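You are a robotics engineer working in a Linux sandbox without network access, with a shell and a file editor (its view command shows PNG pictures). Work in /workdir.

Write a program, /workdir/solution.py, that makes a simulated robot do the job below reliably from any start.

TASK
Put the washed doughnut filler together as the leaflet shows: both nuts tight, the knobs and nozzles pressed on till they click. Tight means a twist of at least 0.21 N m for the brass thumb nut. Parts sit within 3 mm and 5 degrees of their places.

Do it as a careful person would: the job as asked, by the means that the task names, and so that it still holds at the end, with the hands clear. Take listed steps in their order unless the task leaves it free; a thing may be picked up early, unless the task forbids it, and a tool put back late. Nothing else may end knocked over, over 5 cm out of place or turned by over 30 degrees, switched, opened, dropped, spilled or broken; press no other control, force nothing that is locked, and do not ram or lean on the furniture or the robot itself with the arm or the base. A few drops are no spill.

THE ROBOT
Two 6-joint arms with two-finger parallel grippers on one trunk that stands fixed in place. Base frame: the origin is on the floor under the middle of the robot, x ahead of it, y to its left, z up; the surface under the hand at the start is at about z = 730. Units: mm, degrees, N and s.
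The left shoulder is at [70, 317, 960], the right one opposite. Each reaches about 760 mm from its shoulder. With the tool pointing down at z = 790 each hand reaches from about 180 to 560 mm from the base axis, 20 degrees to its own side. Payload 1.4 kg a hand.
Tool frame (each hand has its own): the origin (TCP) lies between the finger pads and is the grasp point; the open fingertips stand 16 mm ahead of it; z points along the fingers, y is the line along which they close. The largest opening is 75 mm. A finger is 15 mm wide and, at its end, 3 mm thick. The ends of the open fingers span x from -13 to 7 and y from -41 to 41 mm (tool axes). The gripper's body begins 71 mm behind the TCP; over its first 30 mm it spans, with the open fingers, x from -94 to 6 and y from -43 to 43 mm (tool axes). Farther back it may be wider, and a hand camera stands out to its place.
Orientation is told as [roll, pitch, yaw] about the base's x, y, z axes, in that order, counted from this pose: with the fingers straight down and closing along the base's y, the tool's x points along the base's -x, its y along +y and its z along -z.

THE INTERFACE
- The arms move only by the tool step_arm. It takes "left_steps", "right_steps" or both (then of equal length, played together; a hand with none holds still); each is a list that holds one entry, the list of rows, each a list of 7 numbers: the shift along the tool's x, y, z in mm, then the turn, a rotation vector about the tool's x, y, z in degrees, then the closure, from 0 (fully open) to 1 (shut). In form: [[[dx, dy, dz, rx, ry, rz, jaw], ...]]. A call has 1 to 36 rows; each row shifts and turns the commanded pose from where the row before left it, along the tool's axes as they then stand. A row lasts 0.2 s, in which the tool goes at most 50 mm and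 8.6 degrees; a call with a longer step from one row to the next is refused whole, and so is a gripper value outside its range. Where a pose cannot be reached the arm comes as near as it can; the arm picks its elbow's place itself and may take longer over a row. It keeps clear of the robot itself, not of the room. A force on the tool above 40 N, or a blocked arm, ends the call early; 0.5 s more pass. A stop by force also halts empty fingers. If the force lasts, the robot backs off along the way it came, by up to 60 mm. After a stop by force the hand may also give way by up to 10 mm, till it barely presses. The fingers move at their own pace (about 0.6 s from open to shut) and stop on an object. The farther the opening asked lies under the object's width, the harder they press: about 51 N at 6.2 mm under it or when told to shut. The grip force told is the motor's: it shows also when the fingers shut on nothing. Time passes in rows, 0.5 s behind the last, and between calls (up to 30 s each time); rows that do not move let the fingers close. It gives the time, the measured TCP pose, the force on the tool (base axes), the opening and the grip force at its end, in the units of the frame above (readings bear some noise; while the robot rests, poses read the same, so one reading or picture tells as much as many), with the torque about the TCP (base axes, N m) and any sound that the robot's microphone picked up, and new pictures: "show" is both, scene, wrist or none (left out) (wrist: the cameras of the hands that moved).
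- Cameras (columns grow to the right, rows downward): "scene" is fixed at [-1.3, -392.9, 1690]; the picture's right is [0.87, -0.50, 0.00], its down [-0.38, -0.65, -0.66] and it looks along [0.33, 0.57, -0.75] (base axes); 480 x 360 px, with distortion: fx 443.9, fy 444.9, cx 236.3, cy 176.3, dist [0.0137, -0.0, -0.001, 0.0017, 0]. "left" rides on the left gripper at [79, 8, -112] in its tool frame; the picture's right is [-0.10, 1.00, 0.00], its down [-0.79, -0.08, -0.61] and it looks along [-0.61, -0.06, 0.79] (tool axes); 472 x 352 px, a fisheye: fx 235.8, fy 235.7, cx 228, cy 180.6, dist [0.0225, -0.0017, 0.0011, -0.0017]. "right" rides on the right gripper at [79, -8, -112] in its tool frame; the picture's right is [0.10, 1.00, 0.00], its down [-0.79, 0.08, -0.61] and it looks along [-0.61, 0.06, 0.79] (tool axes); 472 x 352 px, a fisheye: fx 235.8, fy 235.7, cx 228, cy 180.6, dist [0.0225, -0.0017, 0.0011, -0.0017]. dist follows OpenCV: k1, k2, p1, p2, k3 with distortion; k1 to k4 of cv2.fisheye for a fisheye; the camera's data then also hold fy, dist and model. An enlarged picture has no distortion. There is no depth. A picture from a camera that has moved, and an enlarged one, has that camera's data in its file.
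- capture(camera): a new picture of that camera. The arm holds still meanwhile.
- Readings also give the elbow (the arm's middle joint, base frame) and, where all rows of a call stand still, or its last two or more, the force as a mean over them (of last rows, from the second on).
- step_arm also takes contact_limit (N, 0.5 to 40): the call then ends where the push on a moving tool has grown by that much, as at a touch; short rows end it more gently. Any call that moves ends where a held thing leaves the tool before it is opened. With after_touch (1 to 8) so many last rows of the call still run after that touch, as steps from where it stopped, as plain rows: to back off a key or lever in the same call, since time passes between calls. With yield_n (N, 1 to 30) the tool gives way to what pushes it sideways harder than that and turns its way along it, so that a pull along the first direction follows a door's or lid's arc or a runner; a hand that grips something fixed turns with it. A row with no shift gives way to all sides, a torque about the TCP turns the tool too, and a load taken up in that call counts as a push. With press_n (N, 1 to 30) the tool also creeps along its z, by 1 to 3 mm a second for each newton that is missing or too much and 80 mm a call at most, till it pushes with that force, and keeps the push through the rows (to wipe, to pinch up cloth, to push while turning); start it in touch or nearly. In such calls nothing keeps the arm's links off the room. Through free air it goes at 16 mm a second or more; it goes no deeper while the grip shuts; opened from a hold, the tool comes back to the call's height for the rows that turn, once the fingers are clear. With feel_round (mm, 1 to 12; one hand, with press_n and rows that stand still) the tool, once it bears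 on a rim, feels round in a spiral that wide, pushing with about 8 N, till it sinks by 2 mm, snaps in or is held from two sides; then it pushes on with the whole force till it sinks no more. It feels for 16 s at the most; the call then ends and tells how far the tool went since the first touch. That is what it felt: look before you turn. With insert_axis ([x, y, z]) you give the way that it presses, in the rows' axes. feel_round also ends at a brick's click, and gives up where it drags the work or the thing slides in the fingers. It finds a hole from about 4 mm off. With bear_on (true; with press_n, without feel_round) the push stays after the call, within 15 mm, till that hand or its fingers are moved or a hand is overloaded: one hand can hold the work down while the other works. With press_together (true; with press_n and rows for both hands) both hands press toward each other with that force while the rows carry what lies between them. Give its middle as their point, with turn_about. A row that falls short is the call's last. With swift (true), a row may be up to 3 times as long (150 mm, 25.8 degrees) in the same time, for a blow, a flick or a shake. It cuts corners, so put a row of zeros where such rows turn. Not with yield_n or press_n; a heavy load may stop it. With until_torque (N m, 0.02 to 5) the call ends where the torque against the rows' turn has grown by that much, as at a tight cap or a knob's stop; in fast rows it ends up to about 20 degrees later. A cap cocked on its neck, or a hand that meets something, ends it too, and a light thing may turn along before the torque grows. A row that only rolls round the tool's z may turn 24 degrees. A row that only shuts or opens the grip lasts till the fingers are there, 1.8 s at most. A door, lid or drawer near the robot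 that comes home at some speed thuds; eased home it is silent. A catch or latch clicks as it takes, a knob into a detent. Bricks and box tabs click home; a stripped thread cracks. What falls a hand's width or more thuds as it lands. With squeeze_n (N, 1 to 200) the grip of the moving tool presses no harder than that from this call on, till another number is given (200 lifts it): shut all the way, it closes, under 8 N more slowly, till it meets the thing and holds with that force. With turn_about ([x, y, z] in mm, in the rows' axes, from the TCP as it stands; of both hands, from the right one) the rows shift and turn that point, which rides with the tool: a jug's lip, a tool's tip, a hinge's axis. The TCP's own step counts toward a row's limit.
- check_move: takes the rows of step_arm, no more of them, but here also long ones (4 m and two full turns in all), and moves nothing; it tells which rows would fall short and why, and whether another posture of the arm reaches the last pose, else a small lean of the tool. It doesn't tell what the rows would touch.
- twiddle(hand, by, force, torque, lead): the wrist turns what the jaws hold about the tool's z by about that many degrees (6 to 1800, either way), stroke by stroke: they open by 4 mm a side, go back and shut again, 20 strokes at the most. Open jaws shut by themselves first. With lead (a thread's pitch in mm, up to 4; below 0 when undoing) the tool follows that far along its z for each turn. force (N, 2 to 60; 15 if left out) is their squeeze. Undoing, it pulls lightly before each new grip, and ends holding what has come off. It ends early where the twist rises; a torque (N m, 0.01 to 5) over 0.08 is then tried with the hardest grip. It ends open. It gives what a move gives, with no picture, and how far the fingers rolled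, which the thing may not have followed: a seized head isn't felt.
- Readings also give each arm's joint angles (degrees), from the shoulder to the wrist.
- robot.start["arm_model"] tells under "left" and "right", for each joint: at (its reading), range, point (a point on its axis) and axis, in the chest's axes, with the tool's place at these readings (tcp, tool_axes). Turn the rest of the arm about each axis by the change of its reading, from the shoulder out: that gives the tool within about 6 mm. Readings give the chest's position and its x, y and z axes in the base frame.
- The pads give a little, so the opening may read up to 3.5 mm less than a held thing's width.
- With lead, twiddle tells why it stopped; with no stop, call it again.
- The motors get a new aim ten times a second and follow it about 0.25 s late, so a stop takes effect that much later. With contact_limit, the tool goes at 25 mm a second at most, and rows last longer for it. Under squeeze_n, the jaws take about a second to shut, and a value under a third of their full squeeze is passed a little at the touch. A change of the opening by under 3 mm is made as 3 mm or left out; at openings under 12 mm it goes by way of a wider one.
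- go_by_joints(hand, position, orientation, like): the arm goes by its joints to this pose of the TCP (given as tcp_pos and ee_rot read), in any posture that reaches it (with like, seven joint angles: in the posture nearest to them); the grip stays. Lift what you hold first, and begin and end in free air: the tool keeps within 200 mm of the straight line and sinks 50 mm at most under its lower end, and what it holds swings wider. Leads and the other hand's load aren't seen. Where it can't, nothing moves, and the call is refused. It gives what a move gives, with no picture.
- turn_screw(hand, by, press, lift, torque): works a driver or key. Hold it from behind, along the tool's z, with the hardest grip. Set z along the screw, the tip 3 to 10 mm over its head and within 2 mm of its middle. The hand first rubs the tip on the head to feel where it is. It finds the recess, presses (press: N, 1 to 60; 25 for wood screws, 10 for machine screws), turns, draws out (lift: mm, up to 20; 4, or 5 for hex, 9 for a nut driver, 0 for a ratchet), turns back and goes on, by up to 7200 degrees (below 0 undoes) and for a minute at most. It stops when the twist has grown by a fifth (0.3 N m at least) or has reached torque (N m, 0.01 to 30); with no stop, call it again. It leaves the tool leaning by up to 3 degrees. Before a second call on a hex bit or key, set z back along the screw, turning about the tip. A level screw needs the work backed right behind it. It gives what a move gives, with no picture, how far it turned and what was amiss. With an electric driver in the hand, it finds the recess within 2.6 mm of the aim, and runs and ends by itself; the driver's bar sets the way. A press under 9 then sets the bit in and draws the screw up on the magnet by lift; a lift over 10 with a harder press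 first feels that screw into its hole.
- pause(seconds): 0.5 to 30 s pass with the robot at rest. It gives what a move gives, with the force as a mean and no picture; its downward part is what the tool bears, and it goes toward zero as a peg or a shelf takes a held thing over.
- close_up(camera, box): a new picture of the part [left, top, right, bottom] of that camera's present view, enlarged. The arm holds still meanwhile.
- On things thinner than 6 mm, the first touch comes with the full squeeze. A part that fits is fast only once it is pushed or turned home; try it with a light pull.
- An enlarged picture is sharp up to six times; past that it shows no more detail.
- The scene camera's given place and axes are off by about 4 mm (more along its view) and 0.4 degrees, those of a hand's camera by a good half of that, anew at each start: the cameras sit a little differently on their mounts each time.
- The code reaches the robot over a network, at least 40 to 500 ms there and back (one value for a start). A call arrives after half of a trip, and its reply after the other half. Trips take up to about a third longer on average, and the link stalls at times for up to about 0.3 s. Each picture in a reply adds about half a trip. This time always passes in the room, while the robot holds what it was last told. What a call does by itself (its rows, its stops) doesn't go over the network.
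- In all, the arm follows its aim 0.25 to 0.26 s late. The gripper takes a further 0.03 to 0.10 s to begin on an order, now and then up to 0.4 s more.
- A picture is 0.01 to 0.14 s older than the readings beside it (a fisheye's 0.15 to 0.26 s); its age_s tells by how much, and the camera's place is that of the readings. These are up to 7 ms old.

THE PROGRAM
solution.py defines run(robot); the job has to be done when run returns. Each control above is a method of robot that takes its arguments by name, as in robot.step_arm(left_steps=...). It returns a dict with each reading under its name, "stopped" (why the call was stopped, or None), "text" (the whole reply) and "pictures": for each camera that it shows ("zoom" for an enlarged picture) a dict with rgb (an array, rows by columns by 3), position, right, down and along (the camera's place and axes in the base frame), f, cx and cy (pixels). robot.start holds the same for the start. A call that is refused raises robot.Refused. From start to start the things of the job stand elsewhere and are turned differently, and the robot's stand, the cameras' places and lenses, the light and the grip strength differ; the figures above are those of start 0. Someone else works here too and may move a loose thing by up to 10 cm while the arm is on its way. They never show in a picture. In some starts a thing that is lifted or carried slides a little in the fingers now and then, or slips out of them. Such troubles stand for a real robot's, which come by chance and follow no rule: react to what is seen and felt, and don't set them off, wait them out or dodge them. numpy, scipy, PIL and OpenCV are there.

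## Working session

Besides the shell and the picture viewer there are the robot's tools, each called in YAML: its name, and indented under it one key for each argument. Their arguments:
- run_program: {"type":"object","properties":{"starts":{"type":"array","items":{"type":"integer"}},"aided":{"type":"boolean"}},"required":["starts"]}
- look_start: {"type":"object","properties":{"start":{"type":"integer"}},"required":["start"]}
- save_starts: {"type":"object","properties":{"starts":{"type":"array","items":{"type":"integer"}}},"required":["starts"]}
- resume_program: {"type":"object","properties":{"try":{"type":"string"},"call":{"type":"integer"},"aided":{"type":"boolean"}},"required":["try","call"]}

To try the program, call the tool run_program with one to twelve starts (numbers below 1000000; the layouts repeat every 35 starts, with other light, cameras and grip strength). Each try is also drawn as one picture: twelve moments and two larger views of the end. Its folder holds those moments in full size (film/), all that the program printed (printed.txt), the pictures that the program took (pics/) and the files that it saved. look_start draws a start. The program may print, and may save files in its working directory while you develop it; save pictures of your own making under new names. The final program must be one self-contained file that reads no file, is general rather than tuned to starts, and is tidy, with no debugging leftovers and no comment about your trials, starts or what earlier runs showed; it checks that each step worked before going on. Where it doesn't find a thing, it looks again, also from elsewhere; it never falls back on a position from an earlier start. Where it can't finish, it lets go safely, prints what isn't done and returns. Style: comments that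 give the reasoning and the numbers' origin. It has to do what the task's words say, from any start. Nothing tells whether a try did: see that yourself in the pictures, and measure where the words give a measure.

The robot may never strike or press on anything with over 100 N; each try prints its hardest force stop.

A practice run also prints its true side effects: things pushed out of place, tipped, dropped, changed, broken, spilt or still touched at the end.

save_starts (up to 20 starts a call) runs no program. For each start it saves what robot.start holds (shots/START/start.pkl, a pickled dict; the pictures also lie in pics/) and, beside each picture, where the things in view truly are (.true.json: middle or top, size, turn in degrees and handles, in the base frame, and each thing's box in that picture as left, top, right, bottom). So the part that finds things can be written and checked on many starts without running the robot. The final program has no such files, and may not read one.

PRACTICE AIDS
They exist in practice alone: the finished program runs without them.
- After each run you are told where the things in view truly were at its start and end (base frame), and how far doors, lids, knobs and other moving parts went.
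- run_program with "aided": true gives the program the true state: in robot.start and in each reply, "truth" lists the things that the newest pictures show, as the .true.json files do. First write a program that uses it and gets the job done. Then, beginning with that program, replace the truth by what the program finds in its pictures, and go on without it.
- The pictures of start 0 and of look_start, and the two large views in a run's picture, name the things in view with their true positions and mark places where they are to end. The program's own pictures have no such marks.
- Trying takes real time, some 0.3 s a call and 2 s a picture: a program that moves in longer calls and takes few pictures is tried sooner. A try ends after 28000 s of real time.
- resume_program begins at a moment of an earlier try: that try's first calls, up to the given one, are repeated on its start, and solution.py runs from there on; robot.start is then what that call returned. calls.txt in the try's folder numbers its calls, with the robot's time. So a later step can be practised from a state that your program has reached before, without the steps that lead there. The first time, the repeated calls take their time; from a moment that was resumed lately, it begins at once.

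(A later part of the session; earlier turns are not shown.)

run_program:
  starts: [409,410,411,412,413,414,415,416,417,418,419,420]

```text
start 409: the program ran to its end; ended at 2067 s after 1072 calls; force stops 0; side effects: none; picture: runs/058_start409/film.png
truly, at the start (base frame, mm): red valve ball middle [231.0, 543.0, 739.0], turned 51.0 degrees; steel barrel middle [262.0, 680.0, 747.0], turned 6.0 degrees; white piston middle [514.0, 594.0, 796.0], turned -89.0 degrees; red valve ball middle [460.0, 683.0, 739.0], turned 82.0 degrees; steel barrel middle [607.0, 559.0, 760.0], turned -35.0 degrees; white piston middle [515.0, 539.0, 796.0], turned -89.0 degrees; red valve ball middle [324.0, 327.0, 739.0], turned -6.0 degrees; steel barrel middle [502.0, 394.0, 766.0], turned 141.0 degrees; white piston middle [516.0, 484.0, 796.0], turned -89.0 degrees; grey clamp plate middle [389.0, -15.0, 760.0], turned 2.0 degrees; red press bar middle [391.0, -83.0, 760.0], turned 2.0 degrees; black knob middle [349.0, 591.0, 763.0], turned -89.0 degrees; white nozzle middle [293.0, 56.0, 750.0], turned -88.0 degrees; black knob middle [350.0, 536.0, 762.0], turned -89.0 degrees; white nozzle middle [291.0, 111.0, 750.0], turned -88.0 degrees; black knob middle [351.0, 481.0, 762.0], turned -89.0 degrees
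truly, at the end (base frame, mm): steel barrel middle [425.0, 220.0, 827.0], turned -135.0 degrees; white piston middle [425.0, 220.0, 861.0], turned -135.0 degrees; steel barrel middle [425.0, 275.0, 827.0], turned -95.0 degrees; white piston middle [425.0, 330.0, 860.0], turned -105.0 degrees; steel barrel middle [425.0, 330.0, 827.0], turned -145.0 degrees; white piston middle [425.0, 275.0, 860.0], turned -105.0 degrees; grey clamp plate middle [425.0, 275.0, 859.0], turned 90.0 degrees; red press bar middle [425.0, 275.0, 902.0], turned -90.0 degrees; black knob middle [425.0, 220.0, 921.0], turned -75.0 degrees; white nozzle middle [353.0, 275.0, 780.0], turned -90.0 degrees; black knob middle [425.0, 275.0, 921.0], turned -60.0 degrees; white nozzle middle [353.0, 330.0, 780.0], turned -90.0 degrees; black knob middle [425.0, 330.0, 921.0], turned -45.0 degrees; white nozzle middle [353.0, 220.0, 780.0], turned -90.0 degrees; brass thumb nut middle [425.0, 173.0, 873.0], turned 127.0 degrees; brass thumb nut middle [425.0, 377.0, 873.0], turned -98.0 degrees
Trying again because the nozzle has not clicked.
Trying again because the nozzle has not clicked.
Trying again because the nozzle has not clicked.
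Trying again because the nozzle has not clicked.
Trying again because the nozzle has not clicked.
Trying again because the nozzle has not clicked.
Trying again because the nozzle has not clicked.
Stopped because the nozzle has not clicked. Not done: put on a nozzle

start 410: the program ran to its end; ended at 2156 s after 1077 calls; force stops 0; side effects: none; picture: runs/058_start410/film.png
truly, at the start (base frame, mm): red valve ball middle [233.0, 343.0, 739.0], turned -174.0 degrees; steel barrel middle [565.0, 337.0, 760.0], turned -97.0 degrees; white piston middle [451.0, 531.0, 796.0], turned -87.0 degrees; red valve ball middle [429.0, 374.0, 739.0], turned -54.0 degrees; steel barrel middle [512.0, 609.0, 760.0], turned 28.0 degrees; white piston middle [454.0, 476.0, 796.0], turned -87.0 degrees; red valve ball middle [310.0, 302.0, 739.0], turned -166.0 degrees; steel barrel middle [256.0, 253.0, 760.0], turned -97.0 degrees; white piston middle [457.0, 421.0, 796.0], turned -87.0 degrees; grey clamp plate middle [329.0, -107.0, 760.0], turned -13.0 degrees; red press bar middle [314.0, -173.0, 760.0], turned -13.0 degrees; black knob middle [286.0, 522.0, 763.0], turned -87.0 degrees; white nozzle middle [255.0, -14.0, 750.0], turned -103.0 degrees; black knob middle [289.0, 467.0, 762.0], turned -87.0 degrees; white nozzle middle [267.0, 40.0, 750.0], turned -103.0 degrees; black knob middle [292.0, 412.0, 762.0], turned -87.0 degrees
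truly, at the end (base frame, mm): steel barrel middle [374.0, 280.0, 827.0], turned -82.0 degrees; white piston middle [374.0, 280.0, 860.0], turned -15.0 degrees; steel barrel middle [374.0, 170.0, 827.0], turned 36.0 degrees; white piston middle [374.0, 170.0, 861.0], turned -16.0 degrees; steel barrel middle [374.0, 225.0, 827.0], turned -16.0 degrees; white piston middle [374.0, 225.0, 860.0], turned 43.0 degrees; grey clamp plate middle [374.0, 226.0, 859.0], turned -90.0 degrees; red press bar middle [374.0, 225.0, 902.0], turned -90.0 degrees; black knob middle [374.0, 170.0, 921.0], turned -45.0 degrees; white nozzle middle [303.0, 280.0, 780.0], turned -90.0 degrees; black knob middle [374.0, 225.0, 921.0], turned -45.0 degrees; white nozzle middle [303.0, 170.0, 779.0], turned -91.0 degrees; black knob middle [374.0, 280.0, 921.0], turned -30.0 degrees; white nozzle middle [303.0, 225.0, 781.0], turned -92.0 degrees; brass thumb nut middle [375.0, 123.0, 873.0], turned 31.0 degrees; brass thumb nut middle [375.0, 327.0, 873.0], turned 27.0 degrees
Trying again because the ball is not where it was.
Trying again because the nozzle slipped out of the fingers.
Trying again because the nozzle lies where it cannot be got at.
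Trying again because the nozzle lies where it cannot be got at.
Trying again because the nozzle is not where it was.
The filler is put together.

start 411: the program ran to its end; ended at 1018 s after 563 calls; force stops 0; side effects: none; picture: runs/058_start411/film.png
truly, at the start (base frame, mm): red valve ball middle [340.0, 400.0, 739.0], turned 67.0 degrees; steel barrel middle [270.0, 641.0, 760.0], turned -8.0 degrees; white piston middle [570.0, 585.0, 796.0], turned -90.0 degrees; red valve ball middle [554.0, 645.0, 739.0], turned 120.0 degrees; steel barrel middle [359.0, 320.0, 760.0], turned -1.0 degrees; white piston middle [570.0, 530.0, 796.0], turned -90.0 degrees; steel barrel middle [354.0, 376.0, 760.0], turned -29.0 degrees; white piston middle [570.0, 475.0, 796.0], turned -90.0 degrees; grey clamp plate middle [450.0, -44.0, 760.0], turned 0.0 degrees; red press bar middle [450.0, -112.0, 760.0], turned 0.0 degrees; black knob middle [405.0, 585.0, 763.0], turned -90.0 degrees; white nozzle middle [357.0, 30.0, 750.0], turned -90.0 degrees; black knob middle [405.0, 530.0, 762.0], turned -90.0 degrees; white nozzle middle [357.0, 85.0, 750.0], turned -90.0 degrees; black knob middle [405.0, 475.0, 762.0], turned -90.0 degrees; white nozzle middle [492.0, 85.0, 750.0], turned -90.0 degrees
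truly, at the end (base frame, mm): steel barrel middle [345.0, 709.0, 760.0], turned -118.0 degrees; white piston middle [570.0, 585.0, 796.0], turned -90.0 degrees; steel barrel middle [474.0, 276.0, 827.0], turned -45.0 degrees; white piston middle [391.0, 246.0, 790.0], turned -180.0 degrees; red valve ball middle [474.0, 221.0, 786.0], turned -65.0 degrees; steel barrel middle [503.0, 317.0, 822.0], turned 85.0 degrees; white piston middle [347.0, 199.0, 790.0], turned -31.0 degrees; grey clamp plate middle [450.0, -44.0, 760.0], turned 0.0 degrees; red press bar middle [450.0, -112.0, 760.0], turned 0.0 degrees; black knob middle [405.0, 585.0, 763.0], turned -90.0 degrees; white nozzle middle [357.0, 30.0, 750.0], turned -90.0 degrees; black knob middle [405.0, 530.0, 762.0], turned -90.0 degrees; white nozzle middle [357.0, 85.0, 750.0], turned -90.0 degrees; black knob middle [405.0, 475.0, 762.0], turned -90.0 degrees; white nozzle middle [492.0, 85.0, 750.0], turned -90.0 degrees; brass thumb nut middle [622.0, 58.0, 738.0], turned -158.0 degrees
Trying again because the barrel is not where it was.
Trying again because the barrel does not go in.
Trying again because the barrel is not where it was.
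Trying again because the barrel is not where it was.
Trying again because the arm did not get where it was sent.
Trying again because the arm did not get where it was sent.
Trying again because the arm did not get where it was sent.
Stopped because the arm did not get where it was sent. Not done: put on a barrel; put on a barrel; put on a plate; put on a nut; put on a nut; run a nut down; run a nut down; tighten a nut; tighten a nut; tighten a nut; put on a piston; put on a piston; put on a piston; put on a bar; put on a knob; put on a knob; put on a knob; put on a nozzle; put on a nozzle; put on a nozzle

start 412: the program ran to its end; ended at 1431 s after 857 calls; force stops 0; side effects: none; picture: runs/058_start412/film.png
truly, at the start (base frame, mm): red valve ball middle [245.0, 431.0, 739.0], turned 169.0 degrees; steel barrel middle [569.0, 338.0, 760.0], turned -32.0 degrees; white piston middle [573.0, 576.0, 796.0], turned -84.0 degrees; red valve ball middle [298.0, 270.0, 739.0], turned -14.0 degrees; steel barrel middle [238.0, 586.0, 760.0], turned 60.0 degrees; white piston middle [578.0, 521.0, 796.0], turned -84.0 degrees; red valve ball middle [458.0, 650.0, 739.0], turned -5.0 degrees; steel barrel middle [263.0, 376.0, 760.0], turned -64.0 degrees; white piston middle [584.0, 466.0, 796.0], turned -84.0 degrees; grey clamp plate middle [437.0, -60.0, 760.0], turned 0.0 degrees; red press bar middle [438.0, -128.0, 760.0], turned 0.0 degrees; black knob middle [409.0, 558.0, 763.0], turned -84.0 degrees; white nozzle middle [343.0, 13.0, 750.0], turned -90.0 degrees; black knob middle [414.0, 504.0, 762.0], turned -84.0 degrees; white nozzle middle [343.0, 68.0, 750.0], turned -90.0 degrees; black knob middle [420.0, 449.0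, 762.0], turned -84.0 degrees
truly, at the end (base frame, mm): steel barrel middle [424.0, 220.0, 827.0], turned -33.0 degrees; white piston middle [424.0, 220.0, 861.0], turned -30.0 degrees; steel barrel middle [424.0, 275.0, 827.0], turned 60.0 degrees; white piston middle [425.0, 329.0, 860.0], turned -16.0 degrees; steel barrel middle [425.0, 329.0, 827.0], turned 11.0 degrees; white piston middle [425.0, 274.0, 860.0], turned -75.0 degrees; grey clamp plate middle [424.0, 275.0, 859.0], turned -90.0 degrees; red press bar middle [425.0, 275.0, 902.0], turned -90.0 degrees; black knob middle [425.0, 329.0, 921.0], turned 0.0 degrees; white nozzle middle [353.0, 275.0, 780.0], turned -90.0 degrees; black knob middle [425.0, 274.0, 921.0], turned -15.0 degrees; white nozzle middle [353.0, 220.0, 780.0], turned -90.0 degrees; black knob middle [424.0, 220.0, 921.0], turned -90.0 degrees; white nozzle middle [353.0, 330.0, 780.0], turned -90.0 degrees; brass thumb nut middle [425.0, 173.0, 873.0], turned -175.0 degrees; brass thumb nut middle [425.0, 377.0, 873.0], turned 10.0 degrees
The filler is put together.

start 413: the program ran to its end; ended at 2128 s after 1049 calls; force stops 0; side effects: none; picture: runs/058_start413/film.png
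truly, at the start (base frame, mm): red valve ball middle [582.0, 573.0, 739.0], turned 100.0 degrees; steel barrel middle [223.0, 626.0, 760.0], turned -11.0 degrees; white piston middle [520.0, 585.0, 796.0], turned -90.0 degrees; red valve ball middle [341.0, 269.0, 739.0], turned -179.0 degrees; steel barrel middle [324.0, 650.0, 760.0], turned 0.0 degrees; white piston middle [520.0, 530.0, 796.0], turned -90.0 degrees; steel barrel middle [591.0, 298.0, 760.0], turned -173.0 degrees; white piston middle [520.0, 475.0, 796.0], turned -90.0 degrees; grey clamp plate middle [475.0, -26.0, 760.0], turned 9.0 degrees; red press bar middle [485.0, -93.0, 760.0], turned 9.0 degrees; black knob middle [355.0, 585.0, 763.0], turned -90.0 degrees; white nozzle middle [371.0, 33.0, 750.0], turned -81.0 degrees; black knob middle [355.0, 530.0, 762.0], turned -90.0 degrees; white nozzle middle [363.0, 88.0, 750.0], turned -81.0 degrees; black knob middle [355.0, 475.0, 762.0], turned -90.0 degrees; white nozzle middle [496.0, 108.0, 750.0], turned -81.0 degrees
truly, at the end (base frame, mm): steel barrel middle [424.0, 274.0, 827.0], turned -11.0 degrees; white piston middle [424.0, 220.0, 861.0], turned -60.0 degrees; steel barrel middle [425.0, 330.0, 827.0], turned 0.0 degrees; white piston middle [424.0, 330.0, 860.0], turned -15.0 degrees; steel barrel middle [424.0, 220.0, 827.0], turned -157.0 degrees; white piston middle [424.0, 274.0, 860.0], turned 0.0 degrees; grey clamp plate middle [424.0, 275.0, 859.0], turned -90.0 degrees; red press bar middle [424.0, 275.0, 902.0], turned -90.0 degrees; black knob middle [424.0, 220.0, 921.0], turned -45.0 degrees; white nozzle middle [353.0, 275.0, 780.0], turned -90.0 degrees; black knob middle [424.0, 274.0, 921.0],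 turned -15.0 degrees; white nozzle middle [353.0, 220.0, 780.0], turned -90.0 degrees; black knob middle [424.0, 330.0, 921.0], turned -15.0 degrees; white nozzle middle [353.0, 330.0, 780.0], turned -90.0 degrees; brass thumb nut middle [425.0, 173.0, 873.0], turned -45.0 degrees; brass thumb nut middle [425.0, 377.0, 873.0], turned 135.0 degrees
Trying again because the nut slipped out of the fingers.
The filler is put together.

start 414: the program ran to its end; ended at 1683 s after 972 calls; force stops 0; side effects: none; picture: runs/058_start414/film.png
truly, at the start (base frame, mm): red valve ball middle [442.0, 665.0, 739.0], turned 70.0 degrees; steel barrel middle [536.0, 422.0, 760.0], turned -114.0 degrees; white piston middle [481.0, 592.0, 796.0], turned -91.0 degrees; red valve ball middle [526.0, 354.0, 739.0], turned 139.0 degrees; steel barrel middle [363.0, 652.0, 760.0], turned -60.0 degrees; white piston middle [479.0, 537.0, 796.0], turned -91.0 degrees; red valve ball middle [562.0, 556.0, 739.0], turned -121.0 degrees; steel barrel middle [315.0, 398.0, 760.0], turned -45.0 degrees; white piston middle [478.0, 482.0, 796.0], turned -91.0 degrees; grey clamp plate middle [373.0, -18.0, 760.0], turned -2.0 degrees; red press bar middle [371.0, -85.0, 760.0], turned -2.0 degrees; black knob middle [316.0, 596.0, 763.0], turned -91.0 degrees; white nozzle middle [282.0, 60.0, 750.0], turned -92.0 degrees; black knob middle [314.0, 541.0, 762.0], turned -91.0 degrees; white nozzle middle [284.0, 115.0, 750.0], turned -92.0 degrees; black knob middle [313.0, 486.0, 762.0], turned -91.0 degrees
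truly, at the end (base frame, mm): steel barrel middle [374.0, 220.0, 827.0], turned -40.0 degrees; white piston middle [374.0, 219.0, 861.0], turned -46.0 degrees; steel barrel middle [375.0, 275.0, 827.0], turned -60.0 degrees; white piston middle [375.0, 329.0, 860.0], turned -30.0 degrees; steel barrel middle [375.0, 329.0, 827.0], turned -165.0 degrees; white piston middle [375.0, 275.0, 861.0], turned -120.0 degrees; grey clamp plate middle [374.0, 275.0, 859.0], turned 90.0 degrees; red press bar middle [375.0, 274.0, 902.0], turned -90.0 degrees; black knob middle [375.0, 275.0, 921.0], turned -15.0 degrees; white nozzle middle [303.0, 330.0, 780.0], turned -90.0 degrees; black knob middle [375.0, 329.0, 921.0], turned 0.0 degrees; white nozzle middle [303.0, 220.0, 780.0], turned -90.0 degrees; black knob middle [374.0, 219.0, 921.0], turned -90.0 degrees; white nozzle middle [303.0, 275.0, 780.0], turned -90.0 degrees; brass thumb nut middle [375.0, 377.0, 873.0], turned 65.0 degrees; brass thumb nut middle [375.0, 173.0, 873.0], turned -28.0 degrees
Trying again because the nut is not where it was.
Trying again because the nut is not where it was.
Trying again because the nut is not where it was.
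Trying again because the nut is not where it was.
The filler is put together.

start 415: the program ran to its end; ended at 1974 s after 1006 calls; force stops 0; side effects: none; picture: runs/058_start415/film.png
truly, at the start (base frame, mm): red valve ball middle [239.0, 333.0, 739.0], turned -99.0 degrees; steel barrel middle [566.0, 418.0, 760.0], turned -66.0 degrees; white piston middle [520.0, 585.0, 796.0], turned -90.0 degrees; steel barrel middle [225.0, 637.0, 760.0], turned 168.0 degrees; white piston middle [520.0, 530.0, 796.0], turned -90.0 degrees; red valve ball middle [326.0, 262.0, 739.0], turned -157.0 degrees; steel barrel middle [588.0, 491.0, 760.0], turned -161.0 degrees; white piston middle [520.0, 475.0, 796.0], turned -90.0 degrees; grey clamp plate middle [361.0, -34.0, 760.0], turned -2.0 degrees; red press bar middle [358.0, -102.0, 760.0], turned -2.0 degrees; black knob middle [355.0, 585.0, 763.0], turned -90.0 degrees; white nozzle middle [271.0, 44.0, 750.0], turned -92.0 degrees; black knob middle [355.0, 530.0, 762.0], turned -90.0 degrees; white nozzle middle [273.0, 99.0, 750.0], turned -92.0 degrees; black knob middle [355.0, 475.0, 762.0], turned -90.0 degrees; white nozzle middle [408.0, 93.0, 750.0], turned -92.0 degrees
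truly, at the end (base frame, mm): steel barrel middle [424.0, 330.0, 827.0], turned -83.0 degrees; white piston middle [424.0, 220.0, 861.0], turned 59.0 degrees; steel barrel middle [424.0, 274.0, 827.0], turned 167.0 degrees; white piston middle [424.0, 330.0, 860.0], turned -45.0 degrees; steel barrel middle [424.0, 220.0, 827.0], turned -161.0 degrees; white piston middle [424.0, 275.0, 860.0], turned -105.0 degrees; grey clamp plate middle [424.0, 275.0, 859.0], turned 90.0 degrees; red press bar middle [424.0, 275.0, 902.0], turned -90.0 degrees; black knob middle [424.0, 275.0, 921.0], turned -45.0 degrees; white nozzle middle [353.0, 330.0, 781.0], turned -90.0 degrees; black knob middle [424.0, 220.0, 921.0], turned -45.0 degrees; white nozzle middle [353.0, 220.0, 780.0], turned -91.0 degrees; black knob middle [424.0, 330.0, 921.0], turned -45.0 degrees; white nozzle middle [353.0, 275.0, 780.0], turned -90.0 degrees; brass thumb nut middle [425.0, 377.0, 873.0], turned -116.0 degrees; brass thumb nut middle [425.0, 173.0, 873.0], turned 133.0 degrees
The filler is put together.

start 416: the program ran to its end; ended at 1792 s after 982 calls; force stops 0; side effects: none; picture: runs/058_start416/film.png
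truly, at the start (base frame, mm): red valve ball middle [294.0, 667.0, 739.0], turned -40.0 degrees; steel barrel middle [516.0, 428.0, 761.0], turned 160.0 degrees; white piston middle [570.0, 585.0, 796.0], turned -90.0 degrees; red valve ball middle [272.0, 350.0, 739.0], turned 174.0 degrees; steel barrel middle [532.0, 660.0, 760.0], turned 60.0 degrees; white piston middle [570.0, 530.0, 796.0], turned -90.0 degrees; red valve ball middle [652.0, 310.0, 739.0], turned 38.0 degrees; steel barrel middle [646.0, 395.0, 760.0], turned -62.0 degrees; white piston middle [570.0, 475.0, 796.0], turned -90.0 degrees; grey clamp plate middle [484.0, -49.0, 760.0], turned 2.0 degrees; red press bar middle [486.0, -117.0, 760.0], turned 2.0 degrees; black knob middle [405.0, 585.0, 763.0], turned -90.0 degrees; white nozzle middle [387.0, 21.0, 750.0], turned -88.0 degrees; black knob middle [405.0, 530.0, 762.0], turned -90.0 degrees; white nozzle middle [385.0, 76.0, 750.0], turned -88.0 degrees; black knob middle [405.0, 475.0, 762.0], turned -90.0 degrees
truly, at the end (base frame, mm): steel barrel middle [474.0, 275.0, 827.0], turned 13.0 degrees; white piston middle [474.0, 220.0, 861.0], turned -179.0 degrees; steel barrel middle [475.0, 330.0, 827.0], turned 1.0 degrees; white piston middle [475.0, 330.0, 860.0], turned -150.0 degrees; steel barrel middle [474.0, 220.0, 827.0], turned -32.0 degrees; white piston middle [474.0, 276.0, 860.0], turned -177.0 degrees; grey clamp plate middle [475.0, 275.0, 859.0], turned -90.0 degrees; red press bar middle [475.0, 276.0, 902.0], turned -90.0 degrees; black knob middle [475.0, 330.0, 921.0], turned -29.0 degrees; white nozzle middle [403.0, 275.0, 780.0], turned -90.0 degrees; black knob middle [474.0, 220.0, 921.0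], turned -44.0 degrees; white nozzle middle [403.0, 330.0, 780.0], turned -90.0 degrees; black knob middle [474.0, 276.0, 921.0], turned -45.0 degrees; white nozzle middle [403.0, 220.0, 780.0], turned -90.0 degrees; brass thumb nut middle [475.0, 377.0, 873.0], turned 58.0 degrees; brass thumb nut middle [475.0, 173.0, 873.0], turned 141.0 degrees
The filler is put together.

start 417: the program ran to its end; ended at 1499 s after 936 calls; force stops 0; side effects: none; picture: runs/058_start417/film.png
truly, at the start (base frame, mm): red valve ball middle [364.0, 375.0, 739.0], turned -56.0 degrees; steel barrel middle [297.0, 324.0, 760.0], turned 150.0 degrees; white piston middle [501.0, 536.0, 796.0], turned -91.0 degrees; red valve ball middle [468.0, 616.0, 739.0], turned 157.0 degrees; steel barrel middle [278.0, 200.0, 760.0], turned -53.0 degrees; white piston middle [500.0, 481.0, 796.0], turned -91.0 degrees; red valve ball middle [220.0, 516.0, 739.0], turned -128.0 degrees; steel barrel middle [341.0, 133.0, 760.0], turned -48.0 degrees; white piston middle [500.0, 426.0, 796.0], turned -91.0 degrees; grey clamp plate middle [476.0, -115.0, 760.0], turned 4.0 degrees; red press bar middle [481.0, -183.0, 760.0], turned 4.0 degrees; black knob middle [336.0, 538.0, 763.0], turned -91.0 degrees; white nozzle middle [378.0, -47.0, 750.0], turned -86.0 degrees; black knob middle [335.0, 483.0, 762.0], turned -91.0 degrees; white nozzle middle [375.0, 8.0, 750.0], turned -86.0 degrees; black knob middle [335.0, 428.0, 762.0], turned -91.0 degrees
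truly, at the end (base frame, mm): steel barrel middle [424.0, 225.0, 827.0], turned 90.0 degrees; white piston middle [424.0, 170.0, 861.0], turned -105.0 degrees; steel barrel middle [424.0, 170.0, 827.0], turned 20.0 degrees; white piston middle [424.0, 280.0, 860.0], turned -31.0 degrees; steel barrel middle [424.0, 280.0, 827.0], turned 87.0 degrees; white piston middle [424.0, 225.0, 860.0], turned 0.0 degrees; grey clamp plate middle [425.0, 226.0, 859.0], turned -90.0 degrees; red press bar middle [425.0, 225.0, 902.0], turned 90.0 degrees; black knob middle [424.0, 280.0, 921.0], turned -61.0 degrees; white nozzle middle [353.0, 280.0, 780.0], turned -90.0 degrees; black knob middle [424.0, 225.0, 921.0], turned -60.0 degrees; white nozzle middle [353.0, 170.0, 780.0], turned -90.0 degrees; black knob middle [424.0, 170.0, 921.0], turned -45.0 degrees; white nozzle middle [353.0, 225.0, 780.0], turned -90.0 degrees; brass thumb nut middle [425.0, 123.0, 873.0], turned 9.0 degrees; brass thumb nut middle [425.0, 327.0, 873.0], turned 123.0 degrees
Trying again because the barrel is not where it was.
The filler is put together.

start 418: the program ran to its end; ended at 1706 s after 979 calls; force stops 0; side effects: none; picture: runs/058_start418/film.png
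truly, at the start (base frame, mm): red valve ball middle [239.0, 396.0, 739.0], turned 10.0 degrees; steel barrel middle [588.0, 458.0, 760.0], turned -157.0 degrees; white piston middle [483.0, 526.0, 796.0], turned -82.0 degrees; red valve ball middle [303.0, 614.0, 739.0], turned -173.0 degrees; steel barrel middle [402.0, 605.0, 760.0], turned -146.0 degrees; white piston middle [492.0, 471.0, 796.0], turned -82.0 degrees; red valve ball middle [368.0, 206.0, 739.0], turned 45.0 degrees; steel barrel middle [573.0, 197.0, 760.0], turned -126.0 degrees; white piston middle [500.0, 417.0, 796.0], turned -82.0 degrees; grey clamp plate middle [391.0, -113.0, 760.0], turned -4.0 degrees; red press bar middle [387.0, -181.0, 760.0], turned -4.0 degrees; black knob middle [320.0, 501.0, 763.0], turned -82.0 degrees; white nozzle middle [302.0, -33.0, 750.0], turned -94.0 degrees; black knob middle [328.0, 447.0, 762.0], turned -82.0 degrees; white nozzle middle [306.0, 21.0, 750.0], turned -94.0 degrees; black knob middle [336.0, 393.0, 762.0], turned -82.0 degrees
truly, at the end (base frame, mm): steel barrel middle [424.0, 280.0, 827.0], turned 113.0 degrees; white piston middle [424.0, 170.0, 861.0], turned -60.0 degrees; steel barrel middle [425.0, 225.0, 827.0], turned -146.0 degrees; white piston middle [424.0, 280.0, 860.0], turned -30.0 degrees; steel barrel middle [424.0, 170.0, 827.0], turned -125.0 degrees; white piston middle [424.0, 225.0, 860.0], turned -15.0 degrees; grey clamp plate middle [424.0, 225.0, 859.0], turned -90.0 degrees; red press bar middle [424.0, 225.0, 902.0], turned -90.0 degrees; black knob middle [424.0, 170.0, 921.0], turned -45.0 degrees; white nozzle middle [353.0, 280.0, 780.0], turned -90.0 degrees; black knob middle [424.0, 225.0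, 921.0], turned -45.0 degrees; white nozzle middle [353.0, 170.0, 780.0], turned -90.0 degrees; black knob middle [424.0, 280.0, 921.0], turned -60.0 degrees; white nozzle middle [353.0, 225.0, 780.0], turned -90.0 degrees; brass thumb nut middle [425.0, 327.0, 873.0], turned -63.0 degrees; brass thumb nut middle [425.0, 123.0, 873.0], turned -163.0 degrees
Trying again because the arm fell short.
Trying again because the arm fell short.
Trying again because the arm fell short.
The filler is put together.

start 419: the program ran to its end; ended at 1570 s after 901 calls; force stops 0; side effects: none; picture: runs/058_start419/film.png
truly, at the start (base frame, mm): red valve ball middle [287.0, 371.0, 739.0], turned -42.0 degrees; steel barrel middle [470.0, 427.0, 761.0], turned 176.0 degrees; white piston middle [520.0, 585.0, 796.0], turned -90.0 degrees; red valve ball middle [374.0, 642.0, 739.0], turned 166.0 degrees; steel barrel middle [558.0, 424.0, 760.0], turned 78.0 degrees; white piston middle [520.0, 530.0, 796.0], turned -90.0 degrees; red valve ball middle [372.0, 405.0, 739.0], turned 57.0 degrees; steel barrel middle [240.0, 307.0, 760.0], turned -94.0 degrees; white piston middle [520.0, 476.0, 796.0], turned -90.0 degrees; grey clamp plate middle [455.0, -35.0, 760.0], turned 3.0 degrees; red press bar middle [458.0, -103.0, 760.0], turned 3.0 degrees; black knob middle [355.0, 585.0, 763.0], turned -90.0 degrees; white nozzle middle [357.0, 34.0, 750.0], turned -87.0 degrees; black knob middle [355.0, 530.0, 762.0], turned -90.0 degrees; white nozzle middle [355.0, 89.0, 750.0], turned -87.0 degrees; black knob middle [355.0, 475.0, 762.0], turned -90.0 degrees
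truly, at the end (base frame, mm): steel barrel middle [424.0, 220.0, 827.0], turned 72.0 degrees; white piston middle [424.0, 221.0, 861.0], turned 180.0 degrees; steel barrel middle [424.0, 330.0, 827.0], turned 63.0 degrees; white piston middle [424.0, 330.0, 860.0], turned -120.0 degrees; steel barrel middle [424.0, 275.0, 827.0], turned -18.0 degrees; white piston middle [424.0, 275.0, 860.0], turned -105.0 degrees; grey clamp plate middle [424.0, 275.0, 859.0], turned -90.0 degrees; red press bar middle [424.0, 275.0, 902.0], turned -89.0 degrees; black knob middle [424.0, 221.0, 921.0], turned -60.0 degrees; white nozzle middle [353.0, 275.0, 780.0], turned -90.0 degrees; black knob middle [424.0, 330.0, 921.0], turned -30.0 degrees; white nozzle middle [353.0, 330.0, 780.0], turned -90.0 degrees; black knob middle [424.0, 275.0, 921.0], turned -30.0 degrees; white nozzle middle [353.0, 220.0, 780.0], turned -90.0 degrees; brass thumb nut middle [425.0, 377.0, 873.0], turned -137.0 degrees; brass thumb nut middle [425.0, 173.0, 873.0], turned 88.0 degrees
The filler is put together.

start 420: the program ran to its end; ended at 1957 s after 967 calls; force stops 0; side effects: none; picture: runs/058_start420/film.png
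truly, at the start (base frame, mm): red valve ball middle [333.0, 684.0, 739.0], turned 103.0 degrees; steel barrel middle [405.0, 674.0, 760.0], turned 5.0 degrees; white piston middle [451.0, 578.0, 796.0], turned -92.0 degrees; red valve ball middle [489.0, 669.0, 739.0], turned -153.0 degrees; steel barrel middle [541.0, 325.0, 760.0], turned 101.0 degrees; white piston middle [449.0, 523.0, 796.0], turned -92.0 degrees; red valve ball middle [497.0, 623.0, 739.0], turned -59.0 degrees; steel barrel middle [283.0, 666.0, 760.0], turned 23.0 degrees; white piston middle [448.0, 468.0, 796.0], turned -92.0 degrees; grey clamp plate middle [405.0, -45.0, 760.0], turned 0.0 degrees; red press bar middle [405.0, -113.0, 760.0], turned 0.0 degrees; black knob middle [286.0, 583.0, 763.0], turned -92.0 degrees; white nozzle middle [312.0, 29.0, 750.0], turned -90.0 degrees; black knob middle [284.0, 528.0, 762.0], turned -92.0 degrees; white nozzle middle [312.0, 84.0, 750.0], turned -90.0 degrees; black knob middle [283.0, 473.0, 762.0], turned -92.0 degrees
truly, at the end (base frame, mm): steel barrel middle [375.0, 330.0, 827.0], turned -146.0 degrees; white piston middle [375.0, 221.0, 861.0], turned -134.0 degrees; steel barrel middle [375.0, 220.0, 827.0], turned 146.0 degrees; white piston middle [375.0, 274.0, 860.0], turned -104.0 degrees; steel barrel middle [375.0, 275.0, 827.0], turned 23.0 degrees; white piston middle [374.0, 330.0, 860.0], turned 90.0 degrees; grey clamp plate middle [375.0, 275.0, 859.0], turned 90.0 degrees; red press bar middle [375.0, 275.0, 902.0], turned -90.0 degrees; black knob middle [374.0, 330.0, 921.0], turned 0.0 degrees; white nozzle middle [303.0, 330.0, 780.0], turned -90.0 degrees; black knob middle [375.0, 274.0, 921.0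], turned 0.0 degrees; white nozzle middle [303.0, 220.0, 780.0], turned -89.0 degrees; black knob middle [375.0, 221.0, 921.0], turned -65.0 degrees; white nozzle middle [303.0, 275.0, 780.0], turned -90.0 degrees; brass thumb nut middle [375.0, 377.0, 873.0], turned 145.0 degrees; brass thumb nut middle [375.0, 173.0, 873.0], turned 169.0 degrees
Trying again because the knob is not where it was.
The filler is put together.
```

```bash
cd /workdir && ls runs/058_start409 && grep -n -i "snap\|heard\|thud" runs/058_start409/calls.txt | cut -c1-220 | tail -20; tail -5 runs/058_start409/calls.txt | cut -c1-300; cat tmp/sh.py | head -30; cat tmp/pp.py
```

```text
calls.txt
film
film.png
pics
printed.txt
solution.py
1068 2058.9 s step_arm
1069 2060.9 s step_arm
1070 2061.3 s capture
1071 2062.0 s close_up
1072 2067.3 s step_arm
import sys,glob,cv2,numpy as np
# sh.py run first last [cols] [scale]
run=glob.glob('/workdir/runs/%03d_start%s'%(int(sys.argv[1].split(':')[0]),(sys.argv[1].split(':')+['*'])[1]))[0]
sel=sys.argv[2]
fs=sorted(glob.glob(run+'/ov/*.jpg'))
def keep(f):
    b=f.split('/')[-1][:-4]; n=int(b[:4])
    if sel=='i': return b.endswith('i')
    for p in sel.split(','):
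        a=p.split('-')
        if int(a[0])<=n<=int(a[-1]): return True
fs=[f for f in fs if keep(f)]
cols=int(sys.argv[3]) if len(sys.argv)>3 else 3; w=int(sys.argv[4]) if len(sys.argv)>4 else 500
ims=[]
for f in fs:
    im=cv2.imread(f); s=w/im.shape[1]; im=cv2.resize(im,None,fx=s,fy=s,interpolation=cv2.INTER_AREA); im=cv2.convertScaleAbs(im,alpha=1.25)
    cv2.putText(im,f.split('/')[-1][:-4],(4,16),0,.55,(0,255,255),2); ims.append(im)
h=max(i.shape[0] for i in ims); ims=[np.pad(i,((0,h-i.shape[0]),(0,w-i.shape[1]),(0,0))) for i in ims]
while len(ims)%cols: ims.append(ims[0]*0)
cv2.imwrite('/workdir/tmp/s.png',np.vstack([np.hstack(ims[i:i+cols]) for i in range(0,len(ims),cols)]))
# pp.py RUNDIR names... cols width : the program's own pictures
import sys,glob,cv2,numpy as np
ims=[]; w=int(sys.argv[-1]); c=int(sys.argv[-2])
for n in sys.argv[2].split(','):
    im=cv2.imread(glob.glob('/workdir/runs/%s/pics/%s_*.png'%(sys.argv[1],n))[0]); sc=w/max(im.shape[:2])
    im=cv2.resize(np.clip(im*(150/np.percentile(im,75)),0,255).astype(np.uint8),None,fx=sc,fy=sc,interpolation=cv2.INTER_AREA); o=np.zeros((w,w,3),np.uint8); o[:im.shape[0],:im.shape[1]]=im[:w,:w]
    cv2.putText(o,n,(3,14),0,.5,(0,255,255),1); ims.append(o)
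ims+=[0*ims[0]]*(-len(ims)%c); cv2.imwrite('/workdir/tmp/s.png',np.vstack([np.hstack(ims[i:i+c]) for i in range(0,len(ims),c)]))
```

View /workdir/runs/058_start411/film.png

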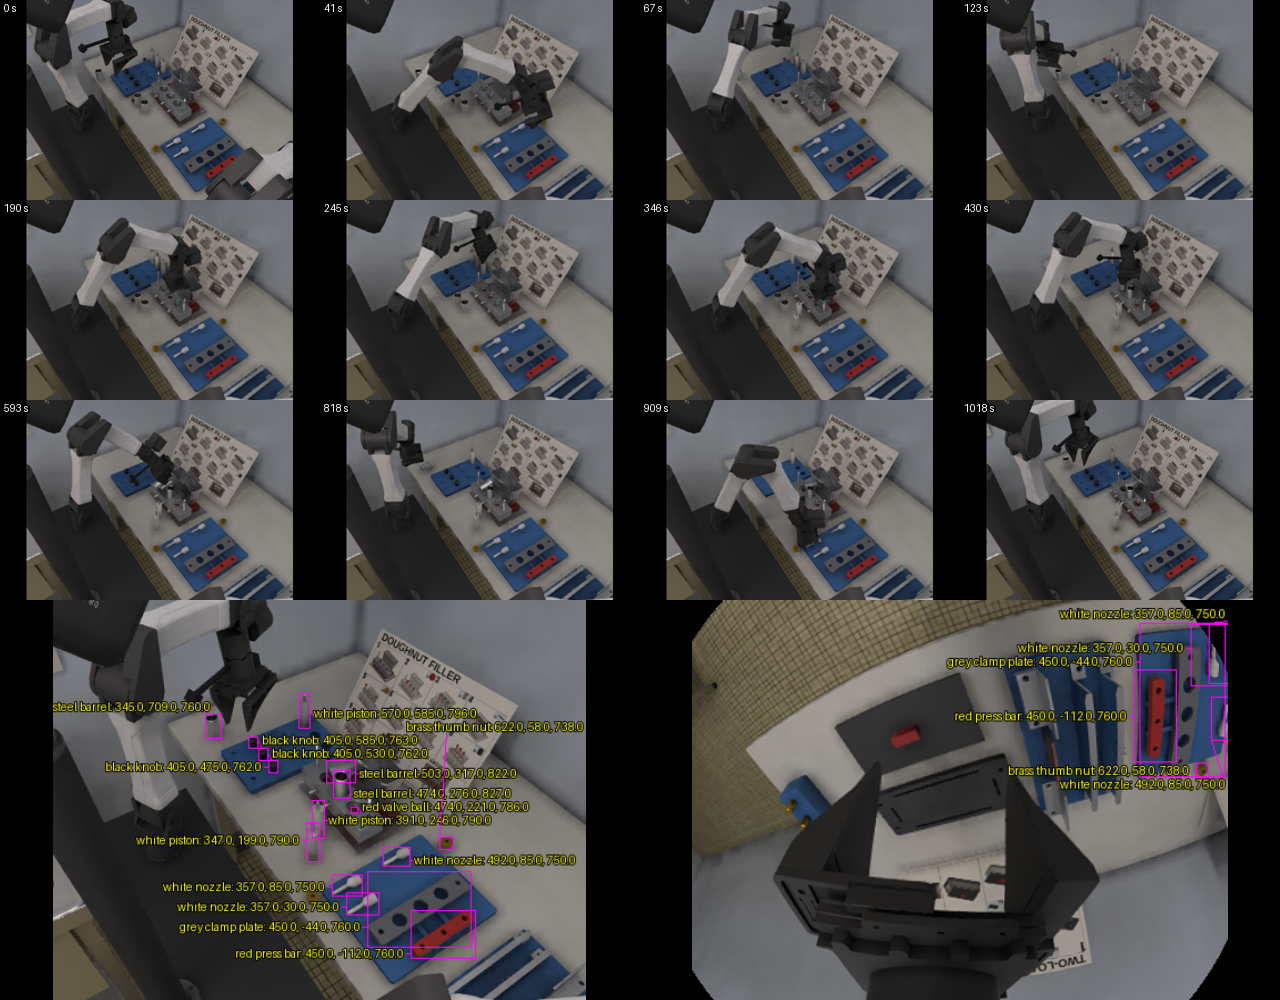

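```bash
cd /workdir && ls runs/058_start411/pics/*.png | wc -l; python - <<'E'
import glob,os
for s in ('411','409'):
    calls=[l.split() for l in open('/workdir/runs/058_start%s/calls.txt'%s) if l[0].isdigit()]
    pics=sorted(glob.glob('/workdir/runs/058_start%s/pics/*.png'%s)); print(s,len(calls),len(pics),[os.path.basename(p) for p in pics[:5]],[os.path.basename(p) for p in pics[-3:]])
    lo=400 if s=='411' else 1750
    out=[];k=0
    for c in calls:
        if c[3] in('capture','close_up'): k+=1
        if float(c[1])>lo: out.append('%s:%.0f%s'%(c[0],float(c[1]),{'capture':'C%d'%k,'close_up':'Z%d'%k,'step_arm':'','go_by_joints':'J'}[c[3]]))
    print(' '.join(out))
E
```

```text
236
411 563 236 ['000_left.png', '000_right.png', '000_scene.png', '006_left.png', '009_left.png'] ['605_zoom.png', '607_zoom.png', '608_zoom.png']
231:400Z113 232:401Z114 233:403 234:408 235:408C115 236:408Z116 237:408Z117 238:411 239:413 240:414 241:416 242:418 243:423 244:423C118 245:423Z119 246:424Z120 247:426 248:426Z121 249:426Z122 250:428 251:430 252:432 253:434 254:436 255:437 256:439 257:440 258:442 259:444C123 260:444Z124 261:444Z125 262:448 263:448C126 264:450 265:450C127 266:453 267:453C128 268:458 269:458C129 270:470 271:470C130 272:470Z131 273:471Z132 274:474 275:474C133 276:475Z134 277:475Z135 278:479 279:486 280:487C136 281:487Z137 282:487Z138 283:491 284:491C139 285:491Z140 286:492Z141 287:494 288:496 289:497 290:499 291:507 292:507C142 293:507Z143 294:510 295:510Z144 296:513 297:515 298:518 299:520 300:523 301:524 302:526 303:528 304:531 305:534 306:534Z145 307:534Z146 308:536 309:538 310:539 311:543 312:545 313:546 314:548 315:549 316:552 317:554 318:555 319:557 320:559 321:561 322:563 323:564 324:566 325:568 326:570 327:570Z147 328:570Z148 329:572 330:574 331:575 332:578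 333:580 334:582 335:584 336:586 337:587 338:589 339:591 340:593 341:595 342:596 343:598 344:600 345:602 346:604 347:606 348:608 349:609 350:611 351:612 352:615 353:616 354:618 355:620 356:621 357:624 358:625 359:627 360:635 361:635C149 362:635Z150 363:636Z151 364:636Z152 365:637Z153 366:639 367:639Z154 368:640Z155 369:642 370:643 371:645 372:648 373:649 374:650 375:652 376:654 377:658 378:658C156 379:659Z157 380:659Z158 381:662 382:662C159 383:665 384:665C160 385:669 386:670C161 387:672 388:672C162 389:676 390:676C163 391:690 392:690C164 393:690Z165 394:691Z166 395:696 396:696C167 397:697Z168 398:702 399:702C169 400:702Z170 401:711 402:712C171 403:712Z172 404:716 405:716C173 406:718 407:718C174 408:722 409:722C175 410:725 411:725C176 412:729 413:729C177 414:732 415:732C178 416:735 417:735C179 418:740 419:741C180 420:744 421:744C181 422:750 423:750C182 424:753 425:754C183 426:757 427:757C184 428:776 429:776C185 430:776Z186 431:777Z187 432:782 433:782C188 434:782Z189 435:782Z190 436:785 437:789 438:789C191 439:789Z192 440:790Z193 441:794 442:794C194 443:798 444:798C195 445:800 446:801C196 447:805 448:805C197 449:806Z198 450:806Z199 451:814 452:814C200 453:814Z201 454:814Z202 455:815C203 456:816Z204 457:816Z205 458:818 459:820 460:820C206 461:821Z207 462:823 463:825 464:827 465:829 466:840 467:841 468:842J 469:844 470:845J 471:855 472:855C208 473:855Z209 474:858 475:858Z210 476:860 477:861 478:863 479:864 480:866 481:868 482:869 483:871 484:873 485:875 486:875C211 487:875Z212 488:877 489:880 490:881 491:883 492:890 493:891J 494:893 495:894J 496:896 497:906 498:906C213 499:906Z214 500:909 501:910Z215 502:912 503:913 504:916 505:917 506:918 507:920 508:922 509:924 510:924C216 511:924Z217 512:926 513:929 514:930 515:931 516:941 517:941C218 518:942Z219 519:942Z220 520:945 521:946J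 522:948 523:949J 524:957 525:958C221 526:958Z222 527:958Z223 528:960 529:961Z224 530:961Z225 531:963 532:965 533:966 534:967 535:969 536:971 537:972 538:973C226 539:973Z227 540:973Z228 541:976 542:978 543:979 544:981 545:982 546:984 547:992 548:993J 549:995 550:996J 551:1002 552:1002C229 553:1003Z230 554:1003Z231 555:1005 556:1005Z232 557:1006Z233 558:1008 559:1010 560:1011 561:1012 562:1014 563:1018
409 1072 359 ['000_left.png', '000_right.png', '000_scene.png', '006_left.png', '009_left.png'] ['991_left.png', '992_zoom.png', '994_zoom.png']
915:1752 916:1753C300 917:1753Z301 918:1754Z302 919:1757 920:1759 921:1760C303 922:1760Z304 923:1763 924:1765 925:1766 926:1768 927:1777 928:1781 929:1781C305 930:1782Z306 931:1784 932:1784Z307 933:1786 934:1788 935:1790 936:1793 937:1795 938:1797 939:1797Z308 940:1799 941:1800Z309 942:1802 943:1803 944:1805 945:1806C310 946:1806Z311 947:1812 948:1815 949:1821 950:1821C312 951:1824 952:1826 953:1829 954:1832 955:1836 956:1838 957:1840 958:1841C313 959:1841Z314 960:1846 961:1846C315 962:1847Z316 963:1848Z317 964:1849 965:1853 966:1853C318 967:1856 968:1858 969:1861 970:1865 971:1868 972:1870 973:1872 974:1873C319 975:1873Z320 976:1878 977:1878C321 978:1879Z322 979:1879Z323 980:1881 981:1885 982:1885C324 983:1888 984:1890 985:1893 986:1896 987:1900 988:1902 989:1904 990:1904C325 991:1905Z326 992:1909 993:1910C327 994:1910Z328 995:1911Z329 996:1912 997:1916 998:1916C330 999:1919 1000:1922 1001:1924 1002:1928 1003:1931 1004:1933 1005:1935 1006:1936C331 1007:1936Z332 1008:1941 1009:1941C333 1010:1942Z334 1011:1942Z335 1012:1944 1013:1947 1014:1948C336 1015:1950 1016:1953 1017:1956 1018:1959 1019:1963 1020:1965 1021:1967 1022:1967C337 1023:1968Z338 1024:1972 1025:1972C339 1026:1973Z340 1027:1974Z341 1028:1975 1029:1979 1030:1979C342 1031:1982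 1032:1984 1033:1987 1034:1991 1035:1994 1036:1996 1037:1998 1038:1999C343 1039:1999Z344 1040:2004 1041:2004C345 1042:2005Z346 1043:2005Z347 1044:2007 1045:2010 1046:2011C348 1047:2013 1048:2016 1049:2019 1050:2022 1051:2026 1052:2028 1053:2030 1054:2030C349 1055:2031Z350 1056:2035 1057:2036C351 1058:2036Z352 1059:2037Z353 1060:2038 1061:2042 1062:2042C354 1063:2044 1064:2047 1065:2050 1066:2053 1067:2057 1068:2059 1069:2061 1070:2061C355 1071:2062Z356 1072:2067
```

```bash
cd /workdir && cat > tmp/pk.py <<'E'
# pk.py RUNDIR k,k,k cols width : the k-th pictures that the program took
import sys,glob,cv2,numpy as np
ims=[]; w=int(sys.argv[-1]); c=int(sys.argv[-2])
fs=sorted(glob.glob('/workdir/runs/%s/pics/*.png'%sys.argv[1]),key=lambda f:int(f.split('/')[-1].split('_')[0]))
for n in sys.argv[2].split(','):
    im=cv2.imread(fs[int(n)+2]); sc=w/max(im.shape[:2])
    im=cv2.resize(np.clip(im*(150/np.percentile(im,75)),0,255).astype(np.uint8),None,fx=sc,fy=sc,interpolation=cv2.INTER_AREA); o=np.zeros((w,w,3),np.uint8); o[:im.shape[0],:im.shape[1]]=im[:w,:w]
    cv2.putText(o,n,(3,14),0,.5,(0,255,255),1); ims.append(o)
ims+=[0*ims[0]]*(-len(ims)%c); cv2.imwrite('/workdir/tmp/s.png',np.vstack([np.hstack(ims[i:i+c]) for i in range(0,len(ims),c)]))
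E
python tmp/pk.py 058_start411 124,125,126,131,134,137,138,140,141,143,144,145,146,147,148,149,150,151,152,153,154,155,156,157,158,165,166,168,186,189 6 300; cp tmp/s.png tmp/s1.png; python tmp/pk.py 058_start409 306,307,308,309,310,311,312,313,314,316,317,318 4 380
```

```text
(no output)
```

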